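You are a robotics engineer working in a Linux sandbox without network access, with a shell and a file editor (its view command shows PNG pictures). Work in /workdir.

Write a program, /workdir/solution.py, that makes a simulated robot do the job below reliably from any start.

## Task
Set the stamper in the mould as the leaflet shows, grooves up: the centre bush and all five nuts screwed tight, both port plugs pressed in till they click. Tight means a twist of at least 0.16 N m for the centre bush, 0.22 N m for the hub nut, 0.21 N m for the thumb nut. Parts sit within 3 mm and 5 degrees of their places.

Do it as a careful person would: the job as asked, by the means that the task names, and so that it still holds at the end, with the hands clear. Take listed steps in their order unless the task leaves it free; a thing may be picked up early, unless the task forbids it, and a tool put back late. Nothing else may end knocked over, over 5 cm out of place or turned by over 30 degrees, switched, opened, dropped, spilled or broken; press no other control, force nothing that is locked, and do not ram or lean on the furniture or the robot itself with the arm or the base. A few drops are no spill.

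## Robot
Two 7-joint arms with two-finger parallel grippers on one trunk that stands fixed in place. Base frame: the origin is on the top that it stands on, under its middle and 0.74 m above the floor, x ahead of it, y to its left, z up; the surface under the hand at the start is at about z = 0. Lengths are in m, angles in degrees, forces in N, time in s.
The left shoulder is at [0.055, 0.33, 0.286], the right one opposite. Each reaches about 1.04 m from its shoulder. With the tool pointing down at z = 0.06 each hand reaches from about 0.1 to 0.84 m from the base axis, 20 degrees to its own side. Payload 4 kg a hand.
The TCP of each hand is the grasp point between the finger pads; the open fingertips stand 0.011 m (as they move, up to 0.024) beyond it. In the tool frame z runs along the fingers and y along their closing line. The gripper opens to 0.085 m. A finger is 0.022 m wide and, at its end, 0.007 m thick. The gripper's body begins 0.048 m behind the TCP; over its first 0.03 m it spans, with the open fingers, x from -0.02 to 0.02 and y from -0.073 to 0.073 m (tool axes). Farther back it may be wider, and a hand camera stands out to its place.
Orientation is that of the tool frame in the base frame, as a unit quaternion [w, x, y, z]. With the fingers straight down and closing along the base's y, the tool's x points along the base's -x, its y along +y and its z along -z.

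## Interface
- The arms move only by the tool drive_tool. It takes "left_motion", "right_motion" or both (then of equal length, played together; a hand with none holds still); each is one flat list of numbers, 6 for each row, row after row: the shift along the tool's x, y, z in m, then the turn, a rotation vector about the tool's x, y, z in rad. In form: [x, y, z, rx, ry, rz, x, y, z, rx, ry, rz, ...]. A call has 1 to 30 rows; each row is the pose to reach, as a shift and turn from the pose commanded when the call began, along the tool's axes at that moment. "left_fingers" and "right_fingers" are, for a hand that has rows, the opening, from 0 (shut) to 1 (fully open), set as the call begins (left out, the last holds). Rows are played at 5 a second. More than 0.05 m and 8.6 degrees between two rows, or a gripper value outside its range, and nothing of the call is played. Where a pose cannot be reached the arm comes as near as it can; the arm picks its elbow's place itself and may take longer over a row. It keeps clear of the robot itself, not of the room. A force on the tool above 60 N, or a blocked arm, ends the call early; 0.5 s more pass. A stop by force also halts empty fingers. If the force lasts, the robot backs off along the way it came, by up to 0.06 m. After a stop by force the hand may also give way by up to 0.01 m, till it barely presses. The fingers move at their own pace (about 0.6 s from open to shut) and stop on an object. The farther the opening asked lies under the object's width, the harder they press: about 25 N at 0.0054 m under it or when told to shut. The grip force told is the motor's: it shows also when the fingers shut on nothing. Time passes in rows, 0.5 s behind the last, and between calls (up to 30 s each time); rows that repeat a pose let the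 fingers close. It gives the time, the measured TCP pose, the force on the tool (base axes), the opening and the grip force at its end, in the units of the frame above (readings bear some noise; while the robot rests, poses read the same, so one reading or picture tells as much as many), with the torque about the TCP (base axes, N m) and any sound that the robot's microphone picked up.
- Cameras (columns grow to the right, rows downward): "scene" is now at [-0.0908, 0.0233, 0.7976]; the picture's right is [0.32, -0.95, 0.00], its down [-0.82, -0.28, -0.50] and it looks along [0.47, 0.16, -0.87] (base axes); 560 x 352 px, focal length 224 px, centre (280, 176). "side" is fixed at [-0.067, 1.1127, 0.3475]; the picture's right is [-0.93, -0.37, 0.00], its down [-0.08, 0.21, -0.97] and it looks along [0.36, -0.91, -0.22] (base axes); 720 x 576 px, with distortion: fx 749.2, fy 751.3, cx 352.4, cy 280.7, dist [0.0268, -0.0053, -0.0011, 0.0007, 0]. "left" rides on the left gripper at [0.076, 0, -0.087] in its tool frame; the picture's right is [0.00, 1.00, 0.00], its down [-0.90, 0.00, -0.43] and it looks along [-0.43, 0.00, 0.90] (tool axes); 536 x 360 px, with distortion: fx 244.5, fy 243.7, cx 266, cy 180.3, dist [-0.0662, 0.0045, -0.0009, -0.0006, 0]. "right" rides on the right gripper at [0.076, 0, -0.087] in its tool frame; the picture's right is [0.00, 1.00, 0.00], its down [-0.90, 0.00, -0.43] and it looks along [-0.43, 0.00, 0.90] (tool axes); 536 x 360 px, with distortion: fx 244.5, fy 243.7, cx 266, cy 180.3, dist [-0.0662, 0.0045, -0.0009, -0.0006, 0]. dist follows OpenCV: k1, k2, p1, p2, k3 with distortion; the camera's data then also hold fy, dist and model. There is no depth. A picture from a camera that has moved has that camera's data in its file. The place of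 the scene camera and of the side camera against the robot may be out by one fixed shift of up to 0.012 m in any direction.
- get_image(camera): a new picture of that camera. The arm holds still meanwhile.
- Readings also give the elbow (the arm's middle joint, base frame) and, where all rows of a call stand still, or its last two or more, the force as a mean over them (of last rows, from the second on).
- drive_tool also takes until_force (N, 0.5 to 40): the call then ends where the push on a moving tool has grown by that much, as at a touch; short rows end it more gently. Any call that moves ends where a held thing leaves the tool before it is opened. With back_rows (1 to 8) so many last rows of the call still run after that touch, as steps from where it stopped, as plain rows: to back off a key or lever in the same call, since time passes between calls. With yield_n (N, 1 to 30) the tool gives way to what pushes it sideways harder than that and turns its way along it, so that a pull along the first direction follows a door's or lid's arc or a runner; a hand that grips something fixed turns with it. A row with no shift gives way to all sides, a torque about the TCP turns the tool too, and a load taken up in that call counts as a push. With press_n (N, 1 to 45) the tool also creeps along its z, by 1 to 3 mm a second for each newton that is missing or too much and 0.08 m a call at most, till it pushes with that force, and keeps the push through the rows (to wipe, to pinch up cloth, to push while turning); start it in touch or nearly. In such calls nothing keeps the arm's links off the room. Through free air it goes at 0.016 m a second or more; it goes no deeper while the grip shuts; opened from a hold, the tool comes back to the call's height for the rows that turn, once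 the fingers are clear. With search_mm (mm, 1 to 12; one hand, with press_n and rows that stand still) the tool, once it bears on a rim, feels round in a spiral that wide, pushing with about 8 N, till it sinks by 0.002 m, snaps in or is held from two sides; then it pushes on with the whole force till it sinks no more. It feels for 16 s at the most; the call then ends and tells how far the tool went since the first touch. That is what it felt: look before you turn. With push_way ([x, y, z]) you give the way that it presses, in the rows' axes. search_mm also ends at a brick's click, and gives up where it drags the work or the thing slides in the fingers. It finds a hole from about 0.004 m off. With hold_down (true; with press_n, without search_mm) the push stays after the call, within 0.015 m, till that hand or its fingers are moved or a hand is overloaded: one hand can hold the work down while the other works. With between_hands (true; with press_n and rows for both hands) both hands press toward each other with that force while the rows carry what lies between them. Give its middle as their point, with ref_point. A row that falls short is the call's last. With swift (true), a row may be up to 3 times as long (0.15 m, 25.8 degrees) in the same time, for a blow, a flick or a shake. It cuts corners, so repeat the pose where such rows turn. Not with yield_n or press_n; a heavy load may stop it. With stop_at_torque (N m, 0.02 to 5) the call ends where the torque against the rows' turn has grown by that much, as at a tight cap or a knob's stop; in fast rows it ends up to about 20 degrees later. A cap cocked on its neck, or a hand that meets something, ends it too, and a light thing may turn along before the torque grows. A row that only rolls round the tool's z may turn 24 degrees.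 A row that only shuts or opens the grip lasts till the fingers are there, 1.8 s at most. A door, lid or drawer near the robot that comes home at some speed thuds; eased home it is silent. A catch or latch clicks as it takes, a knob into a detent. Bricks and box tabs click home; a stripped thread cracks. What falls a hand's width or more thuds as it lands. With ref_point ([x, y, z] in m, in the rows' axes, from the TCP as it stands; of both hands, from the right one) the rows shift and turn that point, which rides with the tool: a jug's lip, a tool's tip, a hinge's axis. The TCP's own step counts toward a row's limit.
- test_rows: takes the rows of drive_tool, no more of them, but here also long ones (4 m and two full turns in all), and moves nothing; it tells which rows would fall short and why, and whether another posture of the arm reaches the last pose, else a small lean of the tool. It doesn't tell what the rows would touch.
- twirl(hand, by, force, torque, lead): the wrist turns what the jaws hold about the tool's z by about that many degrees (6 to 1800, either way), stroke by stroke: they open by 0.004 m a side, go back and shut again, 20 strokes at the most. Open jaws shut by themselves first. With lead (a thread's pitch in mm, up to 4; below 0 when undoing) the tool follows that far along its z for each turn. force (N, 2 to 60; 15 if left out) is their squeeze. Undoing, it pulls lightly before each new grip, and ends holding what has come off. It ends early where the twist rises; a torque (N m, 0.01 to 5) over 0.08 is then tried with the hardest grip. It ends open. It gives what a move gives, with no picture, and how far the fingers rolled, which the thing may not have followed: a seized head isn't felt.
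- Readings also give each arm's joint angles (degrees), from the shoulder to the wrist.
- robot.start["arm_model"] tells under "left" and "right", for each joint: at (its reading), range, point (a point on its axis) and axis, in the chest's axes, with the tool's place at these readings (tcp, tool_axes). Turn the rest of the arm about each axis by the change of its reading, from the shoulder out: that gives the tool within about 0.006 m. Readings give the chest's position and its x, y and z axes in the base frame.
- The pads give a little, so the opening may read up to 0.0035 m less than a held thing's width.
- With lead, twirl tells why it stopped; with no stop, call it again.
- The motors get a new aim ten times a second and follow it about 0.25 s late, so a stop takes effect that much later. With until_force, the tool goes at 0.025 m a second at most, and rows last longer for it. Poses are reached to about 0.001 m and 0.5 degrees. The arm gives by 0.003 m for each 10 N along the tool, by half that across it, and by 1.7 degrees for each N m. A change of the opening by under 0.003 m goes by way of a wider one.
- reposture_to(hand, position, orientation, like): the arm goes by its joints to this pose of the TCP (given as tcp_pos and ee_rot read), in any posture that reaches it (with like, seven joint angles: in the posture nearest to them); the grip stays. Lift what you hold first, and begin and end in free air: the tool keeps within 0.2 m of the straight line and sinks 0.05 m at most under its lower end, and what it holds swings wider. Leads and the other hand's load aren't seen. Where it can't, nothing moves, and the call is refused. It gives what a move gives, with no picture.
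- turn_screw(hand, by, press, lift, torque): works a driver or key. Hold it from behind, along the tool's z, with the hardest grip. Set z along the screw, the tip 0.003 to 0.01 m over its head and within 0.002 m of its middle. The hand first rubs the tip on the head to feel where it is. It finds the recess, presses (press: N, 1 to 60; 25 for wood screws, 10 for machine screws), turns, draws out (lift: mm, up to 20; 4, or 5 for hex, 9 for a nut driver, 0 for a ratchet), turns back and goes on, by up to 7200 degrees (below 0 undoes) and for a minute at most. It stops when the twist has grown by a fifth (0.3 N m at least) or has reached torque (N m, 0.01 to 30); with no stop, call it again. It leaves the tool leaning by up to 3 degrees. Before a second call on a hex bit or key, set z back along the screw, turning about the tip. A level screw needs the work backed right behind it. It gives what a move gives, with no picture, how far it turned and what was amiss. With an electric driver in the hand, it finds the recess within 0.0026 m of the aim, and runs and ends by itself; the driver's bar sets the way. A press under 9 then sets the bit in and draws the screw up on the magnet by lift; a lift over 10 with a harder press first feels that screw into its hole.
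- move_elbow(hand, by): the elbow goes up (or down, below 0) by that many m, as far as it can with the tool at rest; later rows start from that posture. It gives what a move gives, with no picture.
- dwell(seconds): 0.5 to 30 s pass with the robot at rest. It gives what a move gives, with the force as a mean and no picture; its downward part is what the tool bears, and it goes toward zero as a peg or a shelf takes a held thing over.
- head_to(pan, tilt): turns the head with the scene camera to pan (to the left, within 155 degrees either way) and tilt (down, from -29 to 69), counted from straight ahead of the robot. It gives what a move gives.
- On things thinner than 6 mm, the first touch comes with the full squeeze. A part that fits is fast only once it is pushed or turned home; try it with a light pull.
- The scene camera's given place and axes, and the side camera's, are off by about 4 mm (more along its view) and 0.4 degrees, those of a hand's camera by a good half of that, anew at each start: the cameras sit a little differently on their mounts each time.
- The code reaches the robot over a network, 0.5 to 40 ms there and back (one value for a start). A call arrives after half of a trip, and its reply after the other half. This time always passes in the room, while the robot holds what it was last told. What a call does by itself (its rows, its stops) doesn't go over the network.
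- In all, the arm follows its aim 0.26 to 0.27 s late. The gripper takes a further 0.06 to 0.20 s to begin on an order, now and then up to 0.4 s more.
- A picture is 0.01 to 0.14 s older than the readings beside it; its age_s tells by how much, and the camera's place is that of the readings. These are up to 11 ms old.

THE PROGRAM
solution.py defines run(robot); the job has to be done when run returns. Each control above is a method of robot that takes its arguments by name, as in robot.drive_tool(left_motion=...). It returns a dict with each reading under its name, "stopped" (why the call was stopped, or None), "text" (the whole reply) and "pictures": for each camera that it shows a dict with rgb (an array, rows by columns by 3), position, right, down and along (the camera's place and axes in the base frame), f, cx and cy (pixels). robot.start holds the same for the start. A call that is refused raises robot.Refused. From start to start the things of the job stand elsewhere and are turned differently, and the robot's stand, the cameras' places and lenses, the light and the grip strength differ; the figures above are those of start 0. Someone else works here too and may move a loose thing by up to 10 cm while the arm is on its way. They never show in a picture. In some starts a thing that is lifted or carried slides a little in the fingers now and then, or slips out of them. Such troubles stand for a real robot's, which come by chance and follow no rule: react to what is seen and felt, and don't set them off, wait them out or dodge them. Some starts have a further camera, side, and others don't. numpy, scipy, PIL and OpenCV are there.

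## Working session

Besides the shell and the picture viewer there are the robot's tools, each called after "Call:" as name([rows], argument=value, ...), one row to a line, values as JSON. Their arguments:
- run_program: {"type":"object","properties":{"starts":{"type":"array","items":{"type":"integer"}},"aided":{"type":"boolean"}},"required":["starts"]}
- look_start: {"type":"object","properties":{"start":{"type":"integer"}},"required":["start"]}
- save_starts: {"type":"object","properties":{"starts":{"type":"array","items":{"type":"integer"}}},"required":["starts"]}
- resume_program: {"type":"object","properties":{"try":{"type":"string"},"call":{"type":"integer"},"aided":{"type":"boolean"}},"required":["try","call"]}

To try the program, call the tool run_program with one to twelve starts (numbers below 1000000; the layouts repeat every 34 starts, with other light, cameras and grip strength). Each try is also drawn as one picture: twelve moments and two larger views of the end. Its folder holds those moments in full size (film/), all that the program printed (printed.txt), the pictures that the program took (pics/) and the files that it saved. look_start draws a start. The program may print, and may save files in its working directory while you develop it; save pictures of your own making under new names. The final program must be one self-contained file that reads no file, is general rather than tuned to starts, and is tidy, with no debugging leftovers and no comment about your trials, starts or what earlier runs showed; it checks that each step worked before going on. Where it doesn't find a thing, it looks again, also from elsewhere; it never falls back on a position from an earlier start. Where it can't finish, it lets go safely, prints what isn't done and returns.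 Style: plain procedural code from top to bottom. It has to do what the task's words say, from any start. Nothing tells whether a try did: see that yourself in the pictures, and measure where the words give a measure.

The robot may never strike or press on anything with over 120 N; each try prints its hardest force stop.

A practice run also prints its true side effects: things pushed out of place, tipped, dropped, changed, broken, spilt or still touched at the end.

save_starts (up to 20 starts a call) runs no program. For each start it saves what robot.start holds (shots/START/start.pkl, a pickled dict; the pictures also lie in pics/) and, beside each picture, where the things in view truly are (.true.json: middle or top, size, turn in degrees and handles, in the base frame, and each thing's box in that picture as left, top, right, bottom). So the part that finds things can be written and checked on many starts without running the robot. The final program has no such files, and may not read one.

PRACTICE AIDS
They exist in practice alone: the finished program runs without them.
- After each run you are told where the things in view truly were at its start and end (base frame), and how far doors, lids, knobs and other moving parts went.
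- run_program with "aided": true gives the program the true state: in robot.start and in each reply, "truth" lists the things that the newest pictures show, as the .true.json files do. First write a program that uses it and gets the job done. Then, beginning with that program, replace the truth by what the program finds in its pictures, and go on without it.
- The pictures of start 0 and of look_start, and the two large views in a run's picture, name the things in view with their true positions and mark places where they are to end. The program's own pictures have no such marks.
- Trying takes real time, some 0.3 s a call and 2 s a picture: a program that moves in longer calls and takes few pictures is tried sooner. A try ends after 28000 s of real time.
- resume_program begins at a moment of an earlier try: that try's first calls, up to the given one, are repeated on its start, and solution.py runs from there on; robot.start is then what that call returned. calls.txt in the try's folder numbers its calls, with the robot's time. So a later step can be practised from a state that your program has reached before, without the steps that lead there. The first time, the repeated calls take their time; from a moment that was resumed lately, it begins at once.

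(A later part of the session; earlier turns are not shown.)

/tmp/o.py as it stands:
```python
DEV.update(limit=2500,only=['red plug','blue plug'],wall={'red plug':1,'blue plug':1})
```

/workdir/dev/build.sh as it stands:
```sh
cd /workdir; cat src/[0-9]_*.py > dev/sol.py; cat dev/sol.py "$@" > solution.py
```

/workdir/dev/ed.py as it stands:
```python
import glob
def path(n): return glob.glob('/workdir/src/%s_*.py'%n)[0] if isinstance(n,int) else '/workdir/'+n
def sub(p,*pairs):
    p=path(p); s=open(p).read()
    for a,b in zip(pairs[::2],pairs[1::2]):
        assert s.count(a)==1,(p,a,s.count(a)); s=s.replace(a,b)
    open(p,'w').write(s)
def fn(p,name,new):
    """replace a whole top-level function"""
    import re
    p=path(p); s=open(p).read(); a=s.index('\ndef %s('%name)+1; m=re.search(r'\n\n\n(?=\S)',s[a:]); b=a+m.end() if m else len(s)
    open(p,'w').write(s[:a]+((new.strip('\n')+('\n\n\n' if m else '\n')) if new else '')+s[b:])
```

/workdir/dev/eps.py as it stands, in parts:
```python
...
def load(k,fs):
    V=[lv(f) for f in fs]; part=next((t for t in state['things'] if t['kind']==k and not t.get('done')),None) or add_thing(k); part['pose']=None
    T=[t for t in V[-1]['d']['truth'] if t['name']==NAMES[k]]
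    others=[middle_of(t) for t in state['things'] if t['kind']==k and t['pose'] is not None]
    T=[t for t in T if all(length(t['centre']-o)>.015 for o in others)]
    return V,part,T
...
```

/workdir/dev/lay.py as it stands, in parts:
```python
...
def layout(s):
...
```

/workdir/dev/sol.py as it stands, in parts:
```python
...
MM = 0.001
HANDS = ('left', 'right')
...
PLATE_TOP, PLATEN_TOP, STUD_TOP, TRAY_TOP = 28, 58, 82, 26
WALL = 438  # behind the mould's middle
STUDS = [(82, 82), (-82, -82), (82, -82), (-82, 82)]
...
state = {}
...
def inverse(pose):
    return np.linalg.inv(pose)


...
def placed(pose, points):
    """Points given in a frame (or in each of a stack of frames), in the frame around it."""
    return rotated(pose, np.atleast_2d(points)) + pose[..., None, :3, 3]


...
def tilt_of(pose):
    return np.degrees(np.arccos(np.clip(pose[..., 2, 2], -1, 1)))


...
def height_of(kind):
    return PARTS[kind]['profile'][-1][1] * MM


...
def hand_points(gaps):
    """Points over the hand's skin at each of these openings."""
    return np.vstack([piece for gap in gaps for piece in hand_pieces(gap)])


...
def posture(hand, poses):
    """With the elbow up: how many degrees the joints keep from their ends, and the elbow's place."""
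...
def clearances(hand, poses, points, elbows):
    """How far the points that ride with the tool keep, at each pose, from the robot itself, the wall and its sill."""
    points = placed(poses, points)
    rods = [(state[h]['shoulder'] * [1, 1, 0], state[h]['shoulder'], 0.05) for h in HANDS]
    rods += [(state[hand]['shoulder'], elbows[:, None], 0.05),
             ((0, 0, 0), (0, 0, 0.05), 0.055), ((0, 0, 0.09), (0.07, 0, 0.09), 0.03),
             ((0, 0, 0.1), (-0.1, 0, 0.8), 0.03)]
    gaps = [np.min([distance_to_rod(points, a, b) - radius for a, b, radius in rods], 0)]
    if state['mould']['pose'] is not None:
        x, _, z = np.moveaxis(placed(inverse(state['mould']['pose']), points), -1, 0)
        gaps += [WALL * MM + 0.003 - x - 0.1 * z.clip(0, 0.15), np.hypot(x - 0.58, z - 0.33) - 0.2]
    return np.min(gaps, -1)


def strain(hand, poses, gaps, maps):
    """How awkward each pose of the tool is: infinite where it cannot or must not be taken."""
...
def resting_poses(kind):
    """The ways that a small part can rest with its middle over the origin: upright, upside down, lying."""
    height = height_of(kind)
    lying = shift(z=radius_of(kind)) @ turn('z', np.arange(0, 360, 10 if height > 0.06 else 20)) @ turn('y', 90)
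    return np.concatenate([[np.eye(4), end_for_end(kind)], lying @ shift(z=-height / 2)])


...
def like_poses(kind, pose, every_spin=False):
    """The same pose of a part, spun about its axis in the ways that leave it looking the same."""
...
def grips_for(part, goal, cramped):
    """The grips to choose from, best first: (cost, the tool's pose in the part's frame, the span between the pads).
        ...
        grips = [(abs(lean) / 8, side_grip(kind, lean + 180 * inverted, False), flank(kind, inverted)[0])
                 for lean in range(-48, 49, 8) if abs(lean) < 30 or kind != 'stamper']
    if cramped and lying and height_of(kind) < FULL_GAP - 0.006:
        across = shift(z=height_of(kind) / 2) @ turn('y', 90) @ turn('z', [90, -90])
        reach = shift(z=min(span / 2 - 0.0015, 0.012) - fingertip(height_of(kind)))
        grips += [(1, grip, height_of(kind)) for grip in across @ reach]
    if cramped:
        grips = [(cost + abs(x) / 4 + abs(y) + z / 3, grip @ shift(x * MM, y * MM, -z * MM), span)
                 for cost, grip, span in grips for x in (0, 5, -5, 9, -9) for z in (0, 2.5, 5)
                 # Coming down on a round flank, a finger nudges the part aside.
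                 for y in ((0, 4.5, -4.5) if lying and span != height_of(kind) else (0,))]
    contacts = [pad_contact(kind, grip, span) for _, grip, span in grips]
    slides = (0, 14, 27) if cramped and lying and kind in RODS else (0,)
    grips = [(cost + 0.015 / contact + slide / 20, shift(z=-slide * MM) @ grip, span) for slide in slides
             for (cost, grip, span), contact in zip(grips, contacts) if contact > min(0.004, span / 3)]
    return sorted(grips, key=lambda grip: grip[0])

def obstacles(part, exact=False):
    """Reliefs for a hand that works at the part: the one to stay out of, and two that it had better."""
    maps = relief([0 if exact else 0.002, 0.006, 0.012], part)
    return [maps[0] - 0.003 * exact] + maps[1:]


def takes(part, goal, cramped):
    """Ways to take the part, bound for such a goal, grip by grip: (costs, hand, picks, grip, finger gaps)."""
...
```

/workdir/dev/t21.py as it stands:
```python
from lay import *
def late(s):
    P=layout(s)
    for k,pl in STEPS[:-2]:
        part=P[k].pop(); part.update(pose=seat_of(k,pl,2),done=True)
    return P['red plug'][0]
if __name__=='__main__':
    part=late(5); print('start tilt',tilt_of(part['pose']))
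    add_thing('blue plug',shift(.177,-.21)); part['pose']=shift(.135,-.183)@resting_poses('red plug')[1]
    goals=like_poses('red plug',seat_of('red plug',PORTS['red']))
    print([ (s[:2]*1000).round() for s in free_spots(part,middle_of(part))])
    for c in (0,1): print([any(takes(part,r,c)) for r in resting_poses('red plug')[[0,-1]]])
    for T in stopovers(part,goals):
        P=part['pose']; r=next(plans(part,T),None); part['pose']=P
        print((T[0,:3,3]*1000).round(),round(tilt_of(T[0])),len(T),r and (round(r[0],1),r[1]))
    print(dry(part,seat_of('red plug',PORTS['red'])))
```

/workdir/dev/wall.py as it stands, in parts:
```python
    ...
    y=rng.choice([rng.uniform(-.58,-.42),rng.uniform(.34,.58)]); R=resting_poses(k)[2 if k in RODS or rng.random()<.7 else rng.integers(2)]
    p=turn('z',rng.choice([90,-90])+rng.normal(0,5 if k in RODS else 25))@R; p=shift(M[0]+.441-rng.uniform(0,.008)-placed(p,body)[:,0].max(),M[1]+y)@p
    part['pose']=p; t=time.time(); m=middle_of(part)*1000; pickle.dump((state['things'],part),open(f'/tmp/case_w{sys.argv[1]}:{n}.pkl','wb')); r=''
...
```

```bash
cd /workdir; python3 - <<'E'
import sys; sys.path.insert(0,'dev')
from ed import *
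sub(1,"WALL = 438","WALL = 441")
sub(2,'''the wall and its sill."""
    points = placed(poses, points)
''','''the wall and its sill."""
    margin = 0.1 * np.clip(-points[:, 2], 0, 0.15)  # only the fingertips may come close to the wall
    points = placed(poses, points)
''',"gaps += [WALL * MM + 0.003 - x - 0.1 * z.clip(0, 0.15),","gaps += [WALL * MM - margin - x,")
E
sh dev/build.sh; cd dev; sed -i 's/M\[0\]+.441-rng.uniform(0,.008)/M[0]+.442-rng.uniform(0,.004)/; s/rng.normal(0,5 if k in RODS else 25)/rng.normal(0,3 if k in RODS else 8)/' wall.py
(timeout 500 python3 wall.py 2 14 red_plug > /tmp/w1.txt 2>&1 &) ; timeout 500 python3 wall.py 3 15 sleeve,thumb_nut,hub_nut,pillar,bush; sleep 20; cat /tmp/w1.txt
```

```text
w3:0 sleeve 27 [ 791. -612.    9.] rel [ 431. -542.] tilt 90 dir 88 d(-0,10)d(-0,10)d(-0,10)d(-0,10)d(-0,10)d(-0,10)d(-0,10)d(-0,10)ENDLESS 39 s
w3:1 thumb nut 3 [ 786. -824.   14.] rel [ 426. -554.] tilt 90 dir 87 d(-8,0)Re40/0>l40 13 s
w3:2 hub nut 22 [780. 300.  20.] rel [420. 570.] tilt 90 dir 98 Le30/0>l30 10 s
w3:3 pillar 22 [786. 304.  11.] rel [426. 574.] tilt 90 dir 88 d(-8,0)d(-15,0)d(-14,0)L28/20>l45 34 s
w3:4 bush 22 [784. 256.  15.] rel [424. 526.] tilt 90 dir 83 d(-15,0)L31/10>l45 17 s
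w3:5 sleeve 24 [785. 220.   9.] rel [425. 390.] tilt 90 dir -113 d(-8,2)d(-14,4)Le30/0>r50 34 s
w3:6 thumb nut 22 [ 784. -717.   14.] rel [ 424. -447.] tilt 90 dir 81 d(-8,0)d(-15,0)d(-14,4)R36/20>r40 46 s
w3:7 hub nut 27 [781. 295.  20.] rel [421. 365.] tilt 90 dir -81 d(-14,-4)L48 17 s
w3:8 pillar 7 [788. 779.  11.] rel [428. 549.] tilt 90 dir 88 d(-8,0)d(-15,0)d(-14,0)L22/10>r50 31 s
w3:9 bush 9 [784. 617.  27.] rel [424. 387.] tilt 0 dir 0 L48 4 s
w3:10 sleeve 25 [789. 274.  16.] rel [429. 544.] tilt 0 dir 0 d(-37,10)l24 17 s
w3:11 thumb nut 21 [786. 360.  14.] rel [426. 530.] tilt 90 dir 80 d(-8,2)d(-14,4)L28/20>l35 29 s
w3:12 hub nut 24 [ 777. -613.   20.] rel [ 417. -443.] tilt 90 dir 103 d(-14,-4)d(-14,-4)Re50/0>r45 48 s
w3:13 pillar 16 [790. 221.  11.] rel [430. 391.] tilt 90 dir -92 d(-0,10)d(-0,10)d(-0,10)d(-0,10)d(-0,10)d(-0,10)d(-0,10)d(-0,10)ENDLESS 64 s
w3:14 bush 10 [785. 312.  15.] rel [425. 482.] tilt 90 dir -88 d(-8,-0)L30/0>l0/0>l30 20 s
w2:0 red plug 28 [ 790. -602.   11.] rel [ 430. -532.] tilt 90 dir 99 d(-8,-2)d(-14,-4)Re20/0>r45 26 s
w2:1 red plug 20 [ 789. -341.   11.] rel [ 429. -571.] tilt 90 dir -92 d(-0,10)d(-0,10)d(-0,10)d(-0,10)d(-0,10)d(-0,10)d(-0,10)d(-0,10)ENDLESS 68 s
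w2:2 red plug 23 [790. 722.  17.] rel [430. 492.] tilt 180 dir -89 L32/32>l55/35>l35 19 s
w2:3 red plug 11 [ 789. -668.   17.] rel [ 429. -498.] tilt 180 dir 96 R32/32>r45/45>l30 21 s
w2:4 red plug 19 [787. 345.  11.] rel [427. 365.] tilt 90 dir 99 d(-8,-0)d(-15,-0)L28/20>l40 15 s
w2:5 red plug 30 [789. 318.  11.] rel [429. 438.] tilt 90 dir -99 d(-8,2)d(-14,4)d(-14,0)L22/10>l30 71 s
w2:6 red plug 16 [789. 369.  11.] rel [429. 539.] tilt 90 dir 98 d(-8,-2)d(-14,-4)d(-14,-4)L22/10>l45 14 s
w2:7 red plug 23 [788. 594.  17.] rel [428. 364.] tilt 0 dir 0 L48 10 s
w2:8 red plug 15 [790. 404.  17.] rel [430. 574.] tilt 180 dir -96 L32/32>l40/50>l35 19 s
w2:9 red plug 13 [ 790. -721.   11.] rel [ 430. -551.] tilt 90 dir 95 d(0,10)d(0,10)d(0,10)d(0,10)d(0,10)d(0,10)d(0,10)d(0,10)ENDLESS 27 s
[park][park]w2:10 red plug 9 [ 789. -272.   11.] rel [ 429. -502.] tilt 90 dir 90 d(-0,10)d(-0,10)d(-0,10)d(-0,10)d(-0,10)d(-0,10)d(-0,10)NODRAG 51 s
w2:11 red plug 31 [785. 192.  11.] rel [425. 462.] tilt 90 dir -76 d(-8,-2)Re50/0>l45 10 s
w2:12 red plug 3 [ 791. -803.   17.] rel [ 431. -533.] tilt 0 dir 0 R40 1 s
[park]w2:13 red plug 20 [791. 584.  17.] rel [431. 354.] tilt 0 dir 0 NODRAG 26 s
```

```bash
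cd /workdir/dev; cat > t24.py <<'E'
from t21 import *
layout(20)
state['things'],part=pickle.load(open(f'/tmp/case_{sys.argv[1]}.pkl','rb')); state['mould']=state['things'][0]
k=part['kind']; maps=obstacles(part); M=state['mould']['pose']
starts=like_poses(k,part['pose'],True)
for cost,grip,span in grips_for(part,np.eye(4),True):
    if span!=height_of(k): continue
    gaps=(span,span+.006); picks=starts@grip; picks=picks[tilt_of(picks)>120]; pts=hand_points(gaps)
    W=placed(inverse(M)@picks,pts); xm=W[...,0].max(1)*1000; zm=W[...,2].min(1)*1000
    cl=clearances('right',picks,pts[::3],posture('right',picks)[1])[1]*1000
    ok=zm>.5
    if ok.any():
        i=np.argmin(np.where(ok,xm,999)); print((inverse(grip)@[0,0,height_of(k)/2,1])[:3].round(4)*1000,'lean %.0f xmax %.1f zmin %.1f cl %.1f'%(180-tilt_of(picks[i]),xm[i],zm[i],cl[i]),[strain(h,picks[[i]],gaps,maps).round(1) for h in HANDS])
E
python3 t24.py w2:1
```

```text
[ 0.   0.  13.8] lean 0 xmax 528.1 zmin 1.5 cl -94.9 [array([inf]), array([inf])]
[ 0.   0.  13.8] lean 0 xmax 475.0 zmin 1.5 cl -48.6 [array([inf]), array([inf])]
[ 0.   0.  16.3] lean 20 xmax 490.0 zmin 0.7 cl -56.8 [array([inf]), array([inf])]
[ 0.   0.  16.3] lean 20 xmax 442.9 zmin 0.7 cl -3.3 [array([inf]), array([inf])]
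[-5.   0.  13.8] lean 60 xmax 446.4 zmin 1.1 cl -5.1 [array([inf]), array([inf])]
[ 5.   0.  13.8] lean 0 xmax 523.1 zmin 1.5 cl -89.9 [array([inf]), array([inf])]
[-5.   0.  13.8] lean 0 xmax 470.0 zmin 1.5 cl -43.6 [array([inf]), array([inf])]
[ 5.   0.  13.8] lean 10 xmax 460.1 zmin 0.6 cl -27.6 [array([inf]), array([inf])]
[ 0.   0.  18.8] lean 30 xmax 466.7 zmin 1.6 cl -33.5 [array([inf]), array([inf])]
[ 0.   0.  18.8] lean 30 xmax 442.0 zmin 1.6 cl -0.7 [array([inf]), array([inf])]
[-5.   0.  16.3] lean 60 xmax 444.3 zmin 2.3 cl -2.9 [array([inf]), array([inf])]
[ 5.   0.  16.3] lean 10 xmax 505.4 zmin 1.3 cl -72.2 [array([inf]), array([inf])]
[-5.   0.  16.3] lean 10 xmax 449.8 zmin 1.3 cl -17.3 [array([inf]), array([inf])]
[ 5.   0.  16.3] lean 40 xmax 447.0 zmin 1.8 cl -5.6 [array([inf]), array([inf])]
[-9.   0.  13.8] lean 60 xmax 448.4 zmin 4.5 cl -7.1 [array([inf]), array([inf])]
[ 9.   0.  13.8] lean 0 xmax 519.1 zmin 1.5 cl -85.9 [array([inf]), array([inf])]
[-9.   0.  13.8] lean 0 xmax 466.0 zmin 1.5 cl -39.6 [array([inf]), array([inf])]
[ 9.   0.  13.8] lean 50 xmax 450.3 zmin 1.8 cl -9.0 [array([inf]), array([inf])]
[-5.   0.  18.8] lean 60 xmax 442.1 zmin 3.6 cl -0.8 [array([inf]), array([inf])]
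[ 5.   0.  18.8] lean 20 xmax 484.5 zmin 1.3 cl -51.3 [array([inf]), array([inf])]
[-5.   0.  18.8] lean 20 xmax 437.4 zmin 1.3 cl 2.3 [array([inf]), array([inf])]
[ 5.   0.  18.8] lean 50 xmax 443.9 zmin 2.0 cl -2.6 [array([inf]), array([inf])]
[-9.   0.  16.3] lean 60 xmax 446.3 zmin 5.8 cl -4.9 [array([inf]), array([inf])]
[ 9.   0.  16.3] lean 10 xmax 501.4 zmin 0.6 cl -68.2 [array([inf]), array([inf])]
[-9.   0.  16.3] lean 10 xmax 445.9 zmin 0.6 cl -13.4 [array([inf]), array([inf])]
[ 9.   0.  16.3] lean 50 xmax 448.4 zmin 3.4 cl -7.1 [array([inf]), array([inf])]
[-9.   0.  18.8] lean 60 xmax 444.1 zmin 7.0 cl -2.8 [array([inf]), array([inf])]
[ 9.   0.  18.8] lean 10 xmax 501.0 zmin 3.1 cl -67.8 [array([inf]), array([inf])]
[-9.   0.  18.8] lean 10 xmax 445.4 zmin 3.1 cl -12.9 [array([inf]), array([inf])]
[ 9.   0.  18.8] lean 50 xmax 446.5 zmin 5.0 cl -5.2 [array([inf]), array([inf])]
```

```bash
cd /workdir; python3 - <<'E'
import sys; sys.path.insert(0,'dev')
from ed import *
sub(5,"for x in (0, 5, -5, 9, -9)","for x in (0, 5, -5, 7, -7, 9, -9)")
E
sh dev/build.sh; cd dev
(timeout 500 python3 wall.py 2 14 red_plug > /tmp/w1.txt 2>&1 &) ; timeout 500 python3 wall.py 3 15 sleeve,thumb_nut,hub_nut,pillar,bush; cat /tmp/w1.txt; grep -n "" ../runs/034_start107/calls.txt | sed -n 198,203p | cut -c1-150
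```

```text
w3:0 sleeve 27 [ 791. -612.    9.] rel [ 431. -542.] tilt 90 dir 88 d(-0,10)d(-0,10)d(-0,10)d(-0,10)d(-0,10)d(-0,10)d(-0,10)d(-0,10)ENDLESS 45 s
w3:1 thumb nut 3 [ 786. -824.   14.] rel [ 426. -554.] tilt 90 dir 87 d(-8,0)Re40/0>l40 16 s
w3:2 hub nut 22 [780. 300.  20.] rel [420. 570.] tilt 90 dir 98 Le30/0>l45 16 s
w3:3 pillar 22 [786. 304.  11.] rel [426. 574.] tilt 90 dir 88 d(-8,0)d(-15,0)L36/20>l45 34 s
w3:4 bush 22 [784. 256.  15.] rel [424. 526.] tilt 90 dir 83 d(-15,0)L31/10>l45 22 s
w3:5 sleeve 24 [785. 220.   9.] rel [425. 390.] tilt 90 dir -113 d(-8,2)d(-14,4)Le30/0>r50 43 s
w3:6 thumb nut 22 [ 784. -717.   14.] rel [ 424. -447.] tilt 90 dir 81 d(-8,0)d(-15,0)d(-14,4)R36/20>r35 53 s
w3:7 hub nut 27 [781. 295.  20.] rel [421. 365.] tilt 90 dir -81 d(-14,-4)L48 19 s
w3:8 pillar 7 [788. 779.  11.] rel [428. 549.] tilt 90 dir 88 d(-8,0)d(-15,0)L36/20>l45 31 s
w3:9 bush 9 [784. 617.  27.] rel [424. 387.] tilt 0 dir 0 L48 5 s
w3:10 sleeve 25 [789. 274.  16.] rel [429. 544.] tilt 0 dir 0 d(-37,10)l24 22 s
w3:11 thumb nut 21 [786. 360.  14.] rel [426. 530.] tilt 90 dir 80 d(-8,2)d(-14,4)L28/20>l35 38 s
w3:12 hub nut 24 [ 777. -613.   20.] rel [ 417. -443.] tilt 90 dir 103 d(-14,-4)d(-14,-4)Re50/0>r45 63 s
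w3:13 pillar 16 [790. 221.  11.] rel [430. 391.] tilt 90 dir -92 d(-0,10)d(-0,10)d(-0,10)d(-0,10)d(-0,10)d(-0,10)d(-0,10)d(-0,10)ENDLESS 73 s
w2:0 red plug 28 [ 790. -602.   11.] rel [ 430. -532.] tilt 90 dir 99 d(-8,-2)d(-14,-4)Re20/0>r45 31 s
w2:1 red plug 20 [ 789. -341.   11.] rel [ 429. -571.] tilt 90 dir -92 d(-0,10)d(-0,10)d(-0,10)d(-0,10)d(-0,10)d(-0,10)d(-0,10)d(-0,10)ENDLESS 72 s
w2:2 red plug 23 [790. 722.  17.] rel [430. 492.] tilt 180 dir -89 L32/32>l50/40>l40 24 s
w2:3 red plug 11 [ 789. -668.   17.] rel [ 429. -498.] tilt 180 dir 96 R32/32>l50/40>l45 26 s
w2:4 red plug 19 [787. 345.  11.] rel [427. 365.] tilt 90 dir 99 d(-8,-0)d(-15,-0)L28/20>l40 16 s
w2:5 red plug 30 [789. 318.  11.] rel [429. 438.] tilt 90 dir -99 d(-8,2)d(-14,4)L36/20>l50 28 s
w2:6 red plug 16 [789. 369.  11.] rel [429. 539.] tilt 90 dir 98 d(-8,-2)d(-14,-4)L36/20>l50 14 s
w2:7 red plug 23 [788. 594.  17.] rel [428. 364.] tilt 0 dir 0 L48 10 s
w2:8 red plug 15 [790. 404.  17.] rel [430. 574.] tilt 180 dir -96 L32/32>l40/50>l35 20 s
w2:9 red plug 13 [ 790. -721.   11.] rel [ 430. -551.] tilt 90 dir 95 d(0,10)d(0,10)d(0,10)d(0,10)d(0,10)d(0,10)d(0,10)d(0,10)ENDLESS 29 s
[park][park]w2:10 red plug 9 [ 789. -272.   11.] rel [ 429. -502.] tilt 90 dir 90 d(-0,10)d(-0,10)d(-0,10)d(-0,10)d(-0,10)d(-0,10)d(-0,10)NODRAG 57 s
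w2:11 red plug 31 [785. 192.  11.] rel [425. 462.] tilt 90 dir -76 d(-8,-2)Re50/0>l45 12 s
w2:12 red plug 3 [ 791. -803.   17.] rel [ 431. -533.] tilt 0 dir 0 R40 1 s
[park]w2:13 red plug 20 [791. 584.  17.] rel [431. 354.] tilt 0 dir 0 NODRAG 31 s
198:198 338.5 s drive_tool
199:199 338.7 s test_rows
200:200 343.8 s drive_tool
201:201 343.9 s test_rows
202:202 349.0 s drive_tool
203:203 349.1 s get_image
```

```bash
cd /workdir/dev; python3 t24.py w2:1 | grep -E "^\[ ?-?7"; python3 t24.py w2:9 | grep -E "^\[ ?-?7" | grep -v "inf.*inf"; cat >> t24.py <<'E'
for c in (0,1): print([[ (h,cs.min().round(1)) for cs,h,*_ in takes(part,r,c)] for r in resting_poses(k)[[0,-1]]])
E
python3 t24.py w2:1 | tail -2
```

```text
[-7.   0.  13.8] lean 60 xmax 447.4 zmin 2.8 cl -6.1 [array([inf]), array([inf])]
[ 7.   0.  13.8] lean 0 xmax 521.1 zmin 1.5 cl -87.9 [array([inf]), array([inf])]
[-7.   0.  13.8] lean 0 xmax 468.0 zmin 1.5 cl -41.6 [array([inf]), array([inf])]
[ 7.   0.  13.8] lean 40 xmax 450.1 zmin 1.2 cl -8.8 [array([inf]), array([inf])]
[-7.   0.  16.3] lean 60 xmax 445.3 zmin 4.0 cl -3.9 [array([inf]), array([inf])]
[ 7.   0.  16.3] lean 10 xmax 503.4 zmin 1.0 cl -70.2 [array([inf]), array([inf])]
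[-7.   0.  16.3] lean 10 xmax 447.8 zmin 1.0 cl -15.3 [array([inf]), array([inf])]
[ 7.   0.  16.3] lean 50 xmax 447.1 zmin 1.9 cl -5.8 [array([inf]), array([inf])]
[-7.   0.  18.8] lean 60 xmax 443.1 zmin 5.3 cl -1.8 [array([inf]), array([inf])]
[ 7.   0.  18.8] lean 20 xmax 482.6 zmin 0.6 cl -49.4 [array([inf]), array([inf])]
[-7.   0.  18.8] lean 20 xmax 435.5 zmin 0.6 cl 4.1 [array([inf]), array([inf])]
[ 7.   0.  18.8] lean 50 xmax 445.2 zmin 3.5 cl -3.9 [array([inf]), array([inf])]
[[], []]
[[], []]
```

```bash
cd /workdir; python3 - <<'E'
import sys; sys.path.insert(0,'dev')
from ed import *
sub(5,"for x in (0, 5, -5, 7, -7, 9, -9)","for x in (0, 5, -5, 9, -9)")
E
echo "DEV.update(limit=2500,only=['red plug'])" > /tmp/o.py; sh dev/build.sh dev/h_base.py dev/x2.py dev/x3.py /tmp/o.py
```

```text
(no output)
```

Call:
resume_program(try="034_start107", call=200, aided=true)

```text
start 107: the program ran to its end; ended at 654 s after 196 calls; force stops 0; side effects: none; picture: runs/035_start107/film.png
truly, at the start (base frame, m): guide pillar middle [0.28, 0.5, 0.053], turned 82.0 degrees; guide pillar middle [0.272, 0.44, 0.053], turned 82.0 degrees; nickel stamper middle [0.471, 0.432, 0.051], turned 93.0 degrees; centre pin middle [0.264, 0.381, 0.042], turned 82.0 degrees; clamp ring middle [0.448, -0.21, 0.031], turned -87.0 degrees; spacer sleeve middle [0.224, 0.457, 0.042], turned 82.0 degrees; spacer sleeve middle [0.217, 0.408, 0.042], turned 82.0 degrees; spacer sleeve middle [0.21, 0.358, 0.042], turned 82.0 degrees; spacer sleeve middle [0.203, 0.308, 0.042], turned 82.0 degrees; centre bush middle [0.256, 0.311, 0.053], turned 82.0 degrees; hub nut middle [0.241, -0.361, 0.033], turned 58.0 degrees; thumb nut middle [0.232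, -0.151, 0.034], turned 93.0 degrees; thumb nut middle [0.235, -0.201, 0.034], turned 93.0 degrees; thumb nut middle [0.237, -0.251, 0.034], turned 93.0 degrees; thumb nut middle [0.24, -0.3, 0.034], turned 93.0 degrees; red port plug middle [0.189, -0.154, 0.017], turned -129.0 degrees
truly, at the end (base frame, m): guide pillar middle [0.28, 0.5, 0.053], turned 82.0 degrees; guide pillar middle [0.272, 0.44, 0.053], turned 82.0 degrees; nickel stamper middle [0.471, 0.432, 0.051], turned 93.0 degrees; centre pin middle [0.264, 0.381, 0.042], turned 82.0 degrees; clamp ring middle [0.448, -0.21, 0.031], turned -87.0 degrees; spacer sleeve middle [0.224, 0.457, 0.042], turned 82.0 degrees; spacer sleeve middle [0.217, 0.408, 0.042], turned 82.0 degrees; spacer sleeve middle [0.21, 0.358, 0.042], turned 82.0 degrees; spacer sleeve middle [0.203, 0.308, 0.042], turned 82.0 degrees; centre bush middle [0.256, 0.311, 0.053], turned 82.0 degrees; hub nut middle [0.241, -0.361, 0.033], turned 58.0 degrees; thumb nut middle [0.232, -0.151, 0.034], turned 93.0 degrees; thumb nut middle [0.235, -0.201, 0.034], turned 93.0 degrees; thumb nut middle [0.237, -0.251, 0.034], turned 93.0 degrees; thumb nut middle [0.24, -0.3, 0.034], turned 93.0 degrees; red port plug middle [0.314, 0.215, 0.031], turned -57.0 degrees
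The stamper is set.
```

```bash
cd /workdir; grep -hE "DROP|FAILED|drag|reach_for|pick_up ->|press_home ->|examine ->" runs/035_start107/log.txt | cut -c1-150; grep -E "drag|pick_up" runs/035_start107/rd.txt | cut -c1-170 | head -30
```

```text
 484  389  examine -> True c=[788.7 453.8  11.3] tilt 91/90 err=[ 2.7 -1.2  0.3]
 484  390 drag c=[788.7 453.8  11.3] tilt 91/90 err=[ 2.7 -1.2  0.3]
 495  397  drag -> True
 500  403  examine -> True c=[788.3 454.   11.2] tilt 91/90 err=[ 2.3 -1.   0.2]
 500  403 drag c=[788.3 454.   11.2] tilt 91/90 err=[ 2.3 -1.   0.2]
 511  412  drag -> True
 515  418  examine -> True c=[777.8 453.1  11.2] tilt 87/90 err=[ 1.8 -0.9  0.2]
 515  434 drag c=[777.8 453.1  11.2] tilt 87/90 err=[ 1.8 -0.9  0.2]
 542  450  drag -> True
 555  463  examine -> True c=[763.5 452.3  11. ] tilt 90/90 err=[ 1.5 -0.7  0. ]
 565  475  reach_for -> left [ 12.4   0.1 169.4 -30.    0.1] cramped=True span=34 to [367.  543.9  11. ]
 571  479  pick_up -> True p=[750.1 452.4  58. ] F=[-0.4  0.4  0.5] M=[3. 4. 0.] gap=34.3 g=43.2
 602  508  examine -> True c=[358.2 557.3  11. ] tilt 90/90 err=[ 0.2 -1.7  0. ]
 606  510  reach_for -> left [  63.     0.1 -125.6   34.8    0. ] cramped=False span=22 to [314.2 213.9  18. ]
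 612  515  pick_up -> True p=[347.  576.7  57.4] F=[-0.2  0.6  0.3] M=[4. 2. 3.] gap=22.2 g=43.8
 648  549  press_home -> True clicks 1
95 491.6 drive_ l lower<drag p [778.2, 462.6, 44.4] F [-1.2, -0.4, 1.5] M [0.01, -0.01, 0.0] gap 0.0 J [-10, 60, 16, 65, -47, 45, -135] stopped in row 11 (left hand): TOU
96 492.7 drive_ l drag p [778.3, 462.8, 43.9] F [-2.1, 0.2, 5.7] M [-0.04, 0.01, -0.02] gap 0.0 J [-11, 60, 16, 65, -47, 44, -135] 
98 494.5 drive_ l glide<drag p [761.7, 460.8, 39.4] F [0.7, -0.4, 0.4] M [0.0, 0.02, -0.01] gap 0.0 J [-11, 59, 15, 70, -48, 42, -132] 
111 507.0 drive_ l lower<drag p [779.6, 458.3, 46.1] F [0.0, 0.0, 0.1] M [0.01, -0.02, 0.01] gap 0.0 J [-10, 60, 16, 65, -48, 45, -135] stopped in row 10 (left hand): TOU
112 508.2 drive_ l drag p [779.6, 458.3, 46.0] F [-2.1, 0.1, 5.7] M [-0.01, 0.04, -0.03] gap 0.0 J [-10, 60, 16, 65, -48, 44, -135] 
114 509.9 drive_ l glide<drag p [763.2, 456.9, 42.8] F [-0.9, 1.9, 3.7] M [0.0, -0.01, 0.0] gap 0.0 J [-11, 58, 15, 70, -49, 42, -132] 
127 537.2 drive_ l lower<drag p [774.7, 446.1, 47.8] F [-0.1, 0.1, 0.7] M [-0.01, -0.01, -0.04] gap 0.0 J [-6, 58, 17, 68, -41, 40, -124] stopped in row 11 (left hand): T
128 538.4 drive_ l drag p [776.4, 446.2, 47.8] F [-1.3, 0.6, 6.5] M [0.01, 0.04, -0.01] gap 0.0 J [-6, 58, 17, 68, -41, 40, -123] 
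130 541.0 drive_ l glide<drag p [745.6, 445.8, 42.0] F [-0.3, -0.3, 0.3] M [0.03, -0.01, 0.02] gap 0.0 J [-7, 55, 15, 76, -43, 35, -119] 
146 568.3 drive_ l lower<pick_up p [750.7, 453.7, 27.0] F [0.3, -0.3, 0.2] M [-0.03, 0.03, -0.01] gap 40.3 J [-5, 55, 13, 84, -53, 19, -124] 
147 569.5 drive_ l set_fingers<pick_up p [750.7, 453.7, 26.9] F [0.4, 0.1, 0.6] M [0.0, 0.0, 0.02] gap 34.3 J [-5, 55, 13, 84, -53, 19, -124] 
171 609.9 drive_ l lower<pick_up p [347.7, 576.9, 27.7] F [1.8, -0.7, 0.4] M [0.02, -0.02, 0.0] gap 33.5 J [-92, 61, -47, 104, 14, 47, 107] 
172 611.1 drive_ l set_fingers<pick_up p [347.7, 576.9, 27.6] F [0.1, -0.1, 0.0] M [-0.02, 0.01, 0.06] gap 22.2 J [-92, 61, -47, 104, 14, 47, 107] 
```

```bash
cd /workdir; sh dev/build.sh; awk 'length>120' solution.py; python3 -m pyflakes solution.py 2>&1 | head; cd dev; (python3 lay.py $(seq 0 16) > /tmp/l1.txt 2>&1 &); python3 lay.py $(seq 17 33) > /tmp/l2.txt 2>&1; sleep 25; cat /tmp/l1.txt /tmp/l2.txt | wc -l; grep -E "NONE|LOOP|NOOVER|park|Error" /tmp/l1.txt /tmp/l2.txt
```

```text
python3.13: No module named pyflakes
34
```

```bash
cd /workdir; sed -n 1,330p src/3_vision.py
```

```text
# ---------------------------------------------------------------------------------------------
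# Pictures
# ---------------------------------------------------------------------------------------------

def ramp(values, zero, one):
    return np.clip((values - zero) / (one - zero), 0, 1)


def colour_maps(smooth):
    """How much each pixel looks like each material, in per cent. The green mat gives the colour balance."""
    level = np.log(smooth + 6)
    red, green, blue = np.moveaxis(level, 2, 0)
    on_mat = (green - red > 0.08) & (green > blue) & (smooth[..., 1] > 50)
    mat = np.median(level[on_mat], 0) if on_mat.mean() > 0.02 else np.log([94, 113, 96])
    red, green, blue = np.moveaxis(level - mat, 2, 0)
    warm, cool, light = red - green - 0.21, blue - green - 0.1, np.max([red, green, blue], 0)
    hue, chroma = angle_of(cool, warm), np.hypot(warm, cool)
    maps = {'mat': ramp(warm, -0.07, -0.13) * ramp(cool, 0.12, 0.04) * ramp(light, -1.3, -0.9),
            'red': ramp(chroma, 0.3, 0.5) * ramp(abs(hue), 30, 20),
            'blue': ramp(chroma, 0.3, 0.45) * ramp(abs(hue - 128), 42, 30),
            'orange': ramp(chroma, 0.3, 0.45) * ramp(abs(hue + 40), 21, 14),
            'brass': ramp(chroma, 0.25, 0.4) * ramp(abs(hue + 82), 32, 24)}
    grey = (1 - maps['mat']) * ramp(chroma, 0.45, 0.3)
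    maps.update(black=grey * ramp(light, 0.2, -0.4), pale=grey * ramp(light, 0.05, 0.35),
                steel=grey * ramp(light, -0.8, -0.4))
    for name, width in (('glint', 11), ('gleam', 23)):
        # A stripe narrower than so many pixels: a highlight or, amid glare, a shade.
        highlight, shade = [cv2.morphologyEx(green, way, np.ones((width, width)))
                            for way in (cv2.MORPH_TOPHAT, cv2.MORPH_BLACKHAT)]
        highlight += shade * maps['steel'] * ramp(green + shade, 0.45, 0.6)
        maps[name] = ramp(cv2.dilate(highlight, np.ones((3, 3))), 0.004 * width, 0.015 * width)
    return {name: (100 * values + 0.5).astype(np.uint8) for name, values in maps.items()}


def edge_map(smooth):
    """At each pixel a complex number: how clear an edge is there (0 to 1), at twice its normal's angle."""
    level = np.sqrt(smooth + 6)
    slopes = cv2.Scharr(level, -1, 1, 0, scale=1 / 32) + 1j * cv2.Scharr(level, -1, 0, 1, scale=1 / 32)
    strength = (abs(slopes) ** 2).sum(-1)
    floor = 3 * np.median(strength) + 0.5 * cv2.GaussianBlur(strength, (0, 0), 3) + 0.005
    return (slopes ** 2).sum(-1) / (strength + floor)


def make_view(picture, pose):
    """A picture with its camera's pose and the maps that things are matched against."""
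    smooth = cv2.GaussianBlur(picture['rgb'].astype(np.float32), (0, 0), 0.7)
    view = dict(picture=picture, pose=pose, smooth=smooth, maps=colour_maps(smooth), edges=edge_map(smooth))
    view['free'] = np.pad(np.ones(np.subtract(smooth.shape[:2], 6), np.uint8), 3)
    return view


def hand_view(hand, picture, gap):
    view = make_view(picture, camera_pose(picture) @ state[hand]['camera error'])
    view['tool'] = tool_pose(picture)
    for piece in hand_pieces(gap)[:8] + [block((-20, 20), (-30, 30), (-50, -70))]:
        corners = project(view, placed(view['tool'], piece[piece[:, 2] > -0.076]))
        cv2.fillConvexPoly(view['free'], cv2.convexHull(corners.round().astype(np.int32)), 0)
    view['free'] = cv2.erode(view['free'], np.ones((5, 5), np.uint8))
    return view


def snap(hand):
    picture = state['robot'].get_image(camera=hand)['pictures'][hand]
    return hand_view(hand, picture, reading(hand, 'finger_gap'))


def project(view, points):
    """Pixels of points in the base frame."""
    picture = view['picture']
    seen = (points - view['pose'][:3, 3]) @ view['pose'][:3, :3]
    depth = np.maximum(seen[..., 2], 0.5 * length(seen[..., :2]) + 1e-6)
    x, y = seen[..., 0] / depth, seen[..., 1] / depth
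    k1, k2, p1, p2 = picture.get('dist', np.zeros(4))[:4]
    square = x * x + y * y
    gain = 1 + square * (k1 + square * k2)
    x, y = (x * gain + 2 * p1 * x * y + p2 * (square + 2 * x * x),
            y * gain + 2 * p2 * x * y + p1 * (square + 2 * y * y))
    return np.stack([picture['f'] * x + picture['cx'], picture.get('fy', picture['f']) * y + picture['cy']], -1)


def sample(image, pixels):
    pixels = (pixels + 0.5).astype(int)
    return image[pixels[..., 1].clip(0, image.shape[0] - 1), pixels[..., 0].clip(0, image.shape[1] - 1)]


# ---------------------------------------------------------------------------------------------
# How the things look: their edges, and places on and beside them whose colour is known
# ---------------------------------------------------------------------------------------------

def covered(kind, eye, points, grow, behind_too=False):
    """Whether a round part, grown by so many mm, lies between the eye and each point."""
    hit = np.zeros(len(points), bool)
    way = points - eye + 1e-9
    profile = PARTS[kind]['profile']
    for (r0, z0), (r1, z1) in zip(profile, profile[1:]):
        if z1 - z0 > max(0, -2 * grow):
            ends = (np.array([[z0 - grow], [z1 + grow]]) * MM - eye[2]) / way[:, 2]
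            near, far = ends.min(0).clip(0), ends.max(0).clip(None, np.inf if behind_too else 1)
            share = (-(way[:, :2] @ eye[:2]) / dot(way[:, :2], way[:, :2])).clip(near, far)
            hit |= (near < far) & (length(eye[:2] + share[:, None] * way[:, :2]) < (min(r0, r1) + grow) * MM)
    return hit


def outline(kind, eye):
    """The edges of a thing that show from the eye, as points with tangents, in its own frame."""
    if kind == 'mould':
        edges = [rectangle(120, 160, PLATE_TOP, 12)]
        edges += [circle(x, y, PLATE_TOP, r, n) for x, y in PORTS.values() for r, n in ((16, 24), (4.7, 10))]
        edges += [circle(x, y, PLATE_TOP, 7.5) for x, y in PILLAR_HOLES]
        if not any(thing['kind'] == 'stamper' and thing['done'] for thing in state['things']):
            edges += [circle(0, 0, PLATEN_TOP, 86, 48), circle(0, 0, PLATEN_TOP, 15.6)]
        return np.vstack(edges)
    if kind == 'leaflet':
        return line((0, -170, 2), (0, 110, 2), 40)
    if kind in TRAY_SLOTS:
        return rectangle(130, 52, TRAY_TOP, 6)
    if kind == 'ring':
        outer = circle(0, 0, 12, 106, 96)
        lugs = np.vstack([circle(x, y, 12, 13.5, 24) for x, y in STUDS])
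        return np.vstack([outer[abs(abs(outer[:, 0]) - abs(outer[:, 1])) > 0.02], circle(0, 0, 12, 88, 72),
                          lugs[length(lugs[:, :2]) > 0.109]] + [circle(x, y, 12, 5.2, 12) for x, y in STUDS])
    profile, bore = PARTS[kind]['profile'], PARTS[kind]['bore']
    edges = [circle(0, 0, z, r, int(np.clip(2 * r, 8, 72))) for r, z in profile]
    if bore:
        edges += [circle(0, 0, z, bore, 16) for z in (0, profile[-1][1])]
    for (r0, z0), (r1, z1) in zip(profile, profile[1:]):
        if z1 - z0 >= 5 and length(eye[:2]) > r0 * MM:
            spread = np.degrees(np.arccos(r0 * MM / length(eye[:2])))
            for a in angle_of(eye[1], eye[0]) + np.array([spread, -spread]):
                edges.append(line((r0 * cos(a), r0 * sin(a), z0), (r1 * cos(a), r1 * sin(a), z1),
                                  int((z1 - z0) / 4)))
    edges = np.vstack(edges)
    return edges[~covered(kind, eye, edges[:, :3], -0.05)]


@functools.lru_cache
def innards(kind):
    """Points well within a round part."""
    profile = PARTS[kind]['profile']
    return np.vstack([circle(0, 0, z, 0.75 * r0, 6)[:, :3] for (r0, z0), (_, z1) in zip(profile, profile[1:])
                      for z in np.arange(z0 + 2, z1 - 1, max(4, (z1 - z0) / 9))])


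def streaks(kind):
    """Lengthwise streaks within a rod, as points with tangents, and the same past both its ends."""
    within = np.c_[innards(kind), np.tile([0, 0, 1], (len(innards(kind)), 1))]
    past, half = within.copy(), height_of(kind) / 2
    past[:, 2] = half + 0.6 * (within[:, 2] - half) + np.sign(within[:, 2] - half) * (half + 0.003)
    return within, past


def probes(kind, eye):
    """Groups of points in a thing's frame: (points, material, weight). The weights add up to 1 at best."""
    if kind == 'mould':
        return ([(circle(x, y, PLATE_TOP, 10, 8), colour, 0.25) for colour, (x, y) in PORTS.items()]
                + [(rectangle(110, 150, PLATE_TOP, 30), 'mat', -0.5), (rectangle(135, 175, 14, 30), 'mat', 0.5)])
    if kind == 'leaflet':
        return [(line((x, -170, z), (x, 110, z), 20), colour, 0.5) for x, z, colour in ((-6, 0, 'mat'), (4, 6, 'pale'))]
    if kind in TRAY_SLOTS:
        part, *_ = TRAY_SLOTS[kind][0]
        row = np.vstack([circle(x, y, z + 14, 5, 4) for _, x, y, z in TRAY_SLOTS[kind][:4]])
        return [(rectangle(124, 46, TRAY_TOP, 18), 'pale', 0.5), (rectangle(138, 60, TRAY_TOP, 18), 'pale', -0.5),
                (rectangle(138, 60, 14, 30), 'mat', 0.2), (row, PARTS[part]['colour'], 0.3)]
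    if kind == 'ring':
        return [(circle(0, 0, 10, 97, 32), 'orange', 0.6),
                (np.vstack([circle(x * 1.04, y * 1.04, 10, 6, 4) for x, y in STUDS]), 'orange', 0.4)]
    if kind == 'stamper':
        return [(circle(0, 0, 1, 93, 32), 'mat', -1), (circle(0, 0, 1, 107, 32), 'mat', 0.6),
                (circle(0, 0, 1, 65, 16), 'steel', 0.4)]
    colour = PARTS[kind]['colour']
    if kind in RODS:
        return [(line((0, 0, 4), (0, 0, height_of(kind) / MM - 4), 18), colour, 1)]
    middle = np.array([0, 0, height_of(kind) / 2])
    across = unit(np.cross(eye - middle, [1e-3, 0, 1]))
    upward = unit(np.cross(across, eye - middle))
    a, b = grid(*[np.arange(-0.06, 0.06, 0.004)] * 2)
    points = middle + a[:, None] * across + b[:, None] * upward
    beside = points[covered(kind, eye, points, 5, True) & ~covered(kind, eye, points, 1.5, True)]
    return [(innards(kind), colour, 1), (beside, colour, -1)]


# ---------------------------------------------------------------------------------------------
# Matching things to pictures
# ---------------------------------------------------------------------------------------------

def scenery(*without):
    """What may bear or hide a thing: the relief with and without the wide parts, which overhang."""
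    wide = [thing for thing in state['things'] if thing['kind'] in WIDE]
    return relief([0], *without, keep_out=False) + relief([0], *without, *wide, keep_out=False)


def blocked(scene, points):
    under_top, under_floor = [height_at(heights, points) - points[..., 2] for heights in scene]
    return (under_floor > 0.001) | (abs(under_top - 0.004) < 0.003)


def model_of(thing):
    """A thing as it is matched: its kind, and the scenery round it."""
    return thing['kind'], scenery(thing)


def eye_in(view, pose):
    return placed(inverse(pose), view['pose'][:3, 3])[0]


def in_sight(view, scene, points):
    """Whether the scenery leaves the line of sight to each point clear."""
    rays = points[:, None] + unit(view['pose'][:3, 3] - points)[:, None] * np.arange(0.003, 0.12, 0.004)[:, None]
    return ~blocked(scene, rays).any(1)


def unhidden(view, scene, pose, points):
    return points[in_sight(view, scene, placed(pose, points[:, :3]))]


def edges_shown(view, model, pose):
    return unhidden(view, model[1], pose, outline(model[0], eye_in(view, pose)))


def edge_pixels(view, pose, edges):
    """Where the edges lie in the base frame and in the picture, and their normals in the picture."""
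    points = placed(pose, edges[:, :3])
    pixels = project(view, points)
    tangents = unit(project(view, points + 1e-4 * rotated(pose, edges[:, 3:])) - pixels)
    return points, pixels, tangents[..., ::-1] * [1, -1]


def colour_score(views, model, poses, typical):
    """For each of a stack of poses near the typical one, how well the colours fit the thing there."""
    score = 0
    for same in zip(*[probes(model[0], eye_in(view, typical)) for view in views]):
        total = count = 0
        for view, (points, colour, weight) in zip(views, same):
            shown = unhidden(view, model[1], typical, points) if weight == 1 else points
            pixels = project(view, placed(poses, shown[:, :3]))
            free = sample(view['free'], pixels)
            total += weight / 100 * (sample(view['maps'][colour], pixels) * free).sum(-1) / max(len(shown), 6)
            count += free.sum(-1) / max(len(shown), 6)
        score += total / np.maximum(count, 0.6)
    return score


def edge_score(views, model, poses, typical, lines=None):
    """For each of a stack of poses near the typical one, how well the thing's edges, or other lines, show there."""
    total = count = 0
    for view in views:
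        edges = edges_shown(view, model, typical) if lines is None else unhidden(view, model[1], typical, lines)
        _, pixels, normals = edge_pixels(view, poses, edges)
        free = sample(view['free'], pixels)
        total += ((sample(view['edges'], pixels) * (normals @ [1, -1j]) ** 2).real * free).sum(-1)
        count += free.sum(-1)
    return total / (count + 6)


def likeness(views, model, poses, typical):
    """Polished steel has no colour of its own; lying, it shines in streaks that run its length and no farther."""
    kind, edges = model[0], edge_score(views, model, poses, typical)
    if kind not in RODS:
        return 0.7 * edges + 0.3 * colour_score(views, model, poses, typical)
    if abs(tilt_of(typical) - 90) > (62 if kind == 'pillar' else 70):
        return edges
    within, past = [edge_score(views, model, poses, typical, lines) for lines in streaks(kind)]
    shine = np.minimum(1, 0.4 + colour_score(views, model, poses, typical))
    return shine * (0.7 * edges + 0.8 * within - 0.6 * np.maximum(past, 0))


def measure_edges(view, model, pose, reach):
    """Seeks each edge of the thing across itself, so many pixels either way.

    Gives the points found, how their pixels move with them, how far off they are, and how many
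    points were in view.
    """
    points, pixels, normals = edge_pixels(view, pose, edges_shown(view, model, pose))
    if not len(points):
        return points, points, np.zeros(0), 0
    steps = np.arange(-reach - 0.5, reach + 0.51, 0.25)
    spots = (pixels[:, None] + normals[:, None] * steps[:, None]).astype(np.float32)
    colours = cv2.remap(view['smooth'], spots[..., 0], spots[..., 1], cv2.INTER_CUBIC)
    slope, steps = length(colours[:, 4:] - colours[:, :-4]), steps[2:-2]
    before, here, after = slope[:, :-2], slope[:, 1:-1], slope[:, 2:]
    peaks = here * ((here >= before) & (here > after)) * sample(view['free'], spots[:, 3:-3])
    best = np.arange(len(points)), np.argmax(peaks * np.exp(-(steps[1:-1] / reach) ** 2), 1)
    bend = np.minimum(before[best] - 2 * here[best] + after[best], -1e-6)
    offsets = steps[1:-1][best[1]] + 0.125 * (before[best] - after[best]) / bend
    in_view = sample(view['free'], pixels) > 0
    found = in_view & (peaks[best] > 4)
    moves = np.stack([dot(project(view, points + step) - pixels, normals) for step in 1e-5 * np.eye(3)], 1) / 1e-5
    return points[found], moves[found], offsets[found], in_view.sum()


def sensitivity(frame, points, moves):
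    """How the edges move in the picture as the points shift along and turn about a frame's axes."""
    return np.c_[moves @ frame[:3, :3], np.cross(points - frame[:3, 3], moves) @ frame[:3, :3]]


def robust_step(matrix, offsets, spread, so_far, scale):
    """The step that best explains the offsets, heedless of strays, given how far it is likely to go."""
    matrix, weights = matrix * spread, 1 / (1 + (offsets / (3 * scale)) ** 2)
    for _ in range(6):
        step = np.linalg.solve((matrix.T * weights) @ matrix + np.eye(len(spread)),
                               (matrix.T * weights) @ offsets - so_far / (spread + 1e-12))
        weights = 1 / (1 + ((offsets - matrix @ step) / scale) ** 2) ** 2
    return step * spread


def match(views, model, pose, spread, frame=None):
    """Lays a thing on what the pictures show near a pose: by trial first, then edge on edge.

    spread tells how far it may be out, along (mm) and about (degrees) the axes of the frame.
    Gives the pose and how good the match is, from 0 to 1.
    """
    if frame is None:
        frame = shift(*placed(pose, [0, 0, height_of(model[0]) / 2 if model[0] in PARTS else 0])[0])
    spread, start = np.r_[np.multiply(spread[:3], MM), np.radians(spread[3:])], inverse(frame) @ pose
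    best = np.zeros((1, 6))
    for width, steps in zip((1, 0.5, 0.25, 0.12), np.random.default_rng(0).standard_normal((4, 400, 6))):
        steps = np.vstack([best, np.resize(best, steps.shape) + width * steps])
        poses = frame @ nudge(steps * spread) @ start
        scores = likeness(views, model, poses, poses[0]) - 0.006 * dot(steps, steps * (spread > 0))
        best = steps[np.argsort(-scores)[:10]]
    total = best[0] * spread
    for reach in (3, 2, 1.5, 1.5):
        pose = frame @ nudge(total) @ start
        points, moves, offsets, in_view = zip(*[measure_edges(view, model, pose, reach) for view in views])
        matrix, offsets = sensitivity(frame, np.vstack(points), np.vstack(moves)), np.concatenate(offsets)
        step = robust_step(matrix, offsets, spread, total, reach / 2)
        total += step
    pose = frame @ nudge(total) @ start
```

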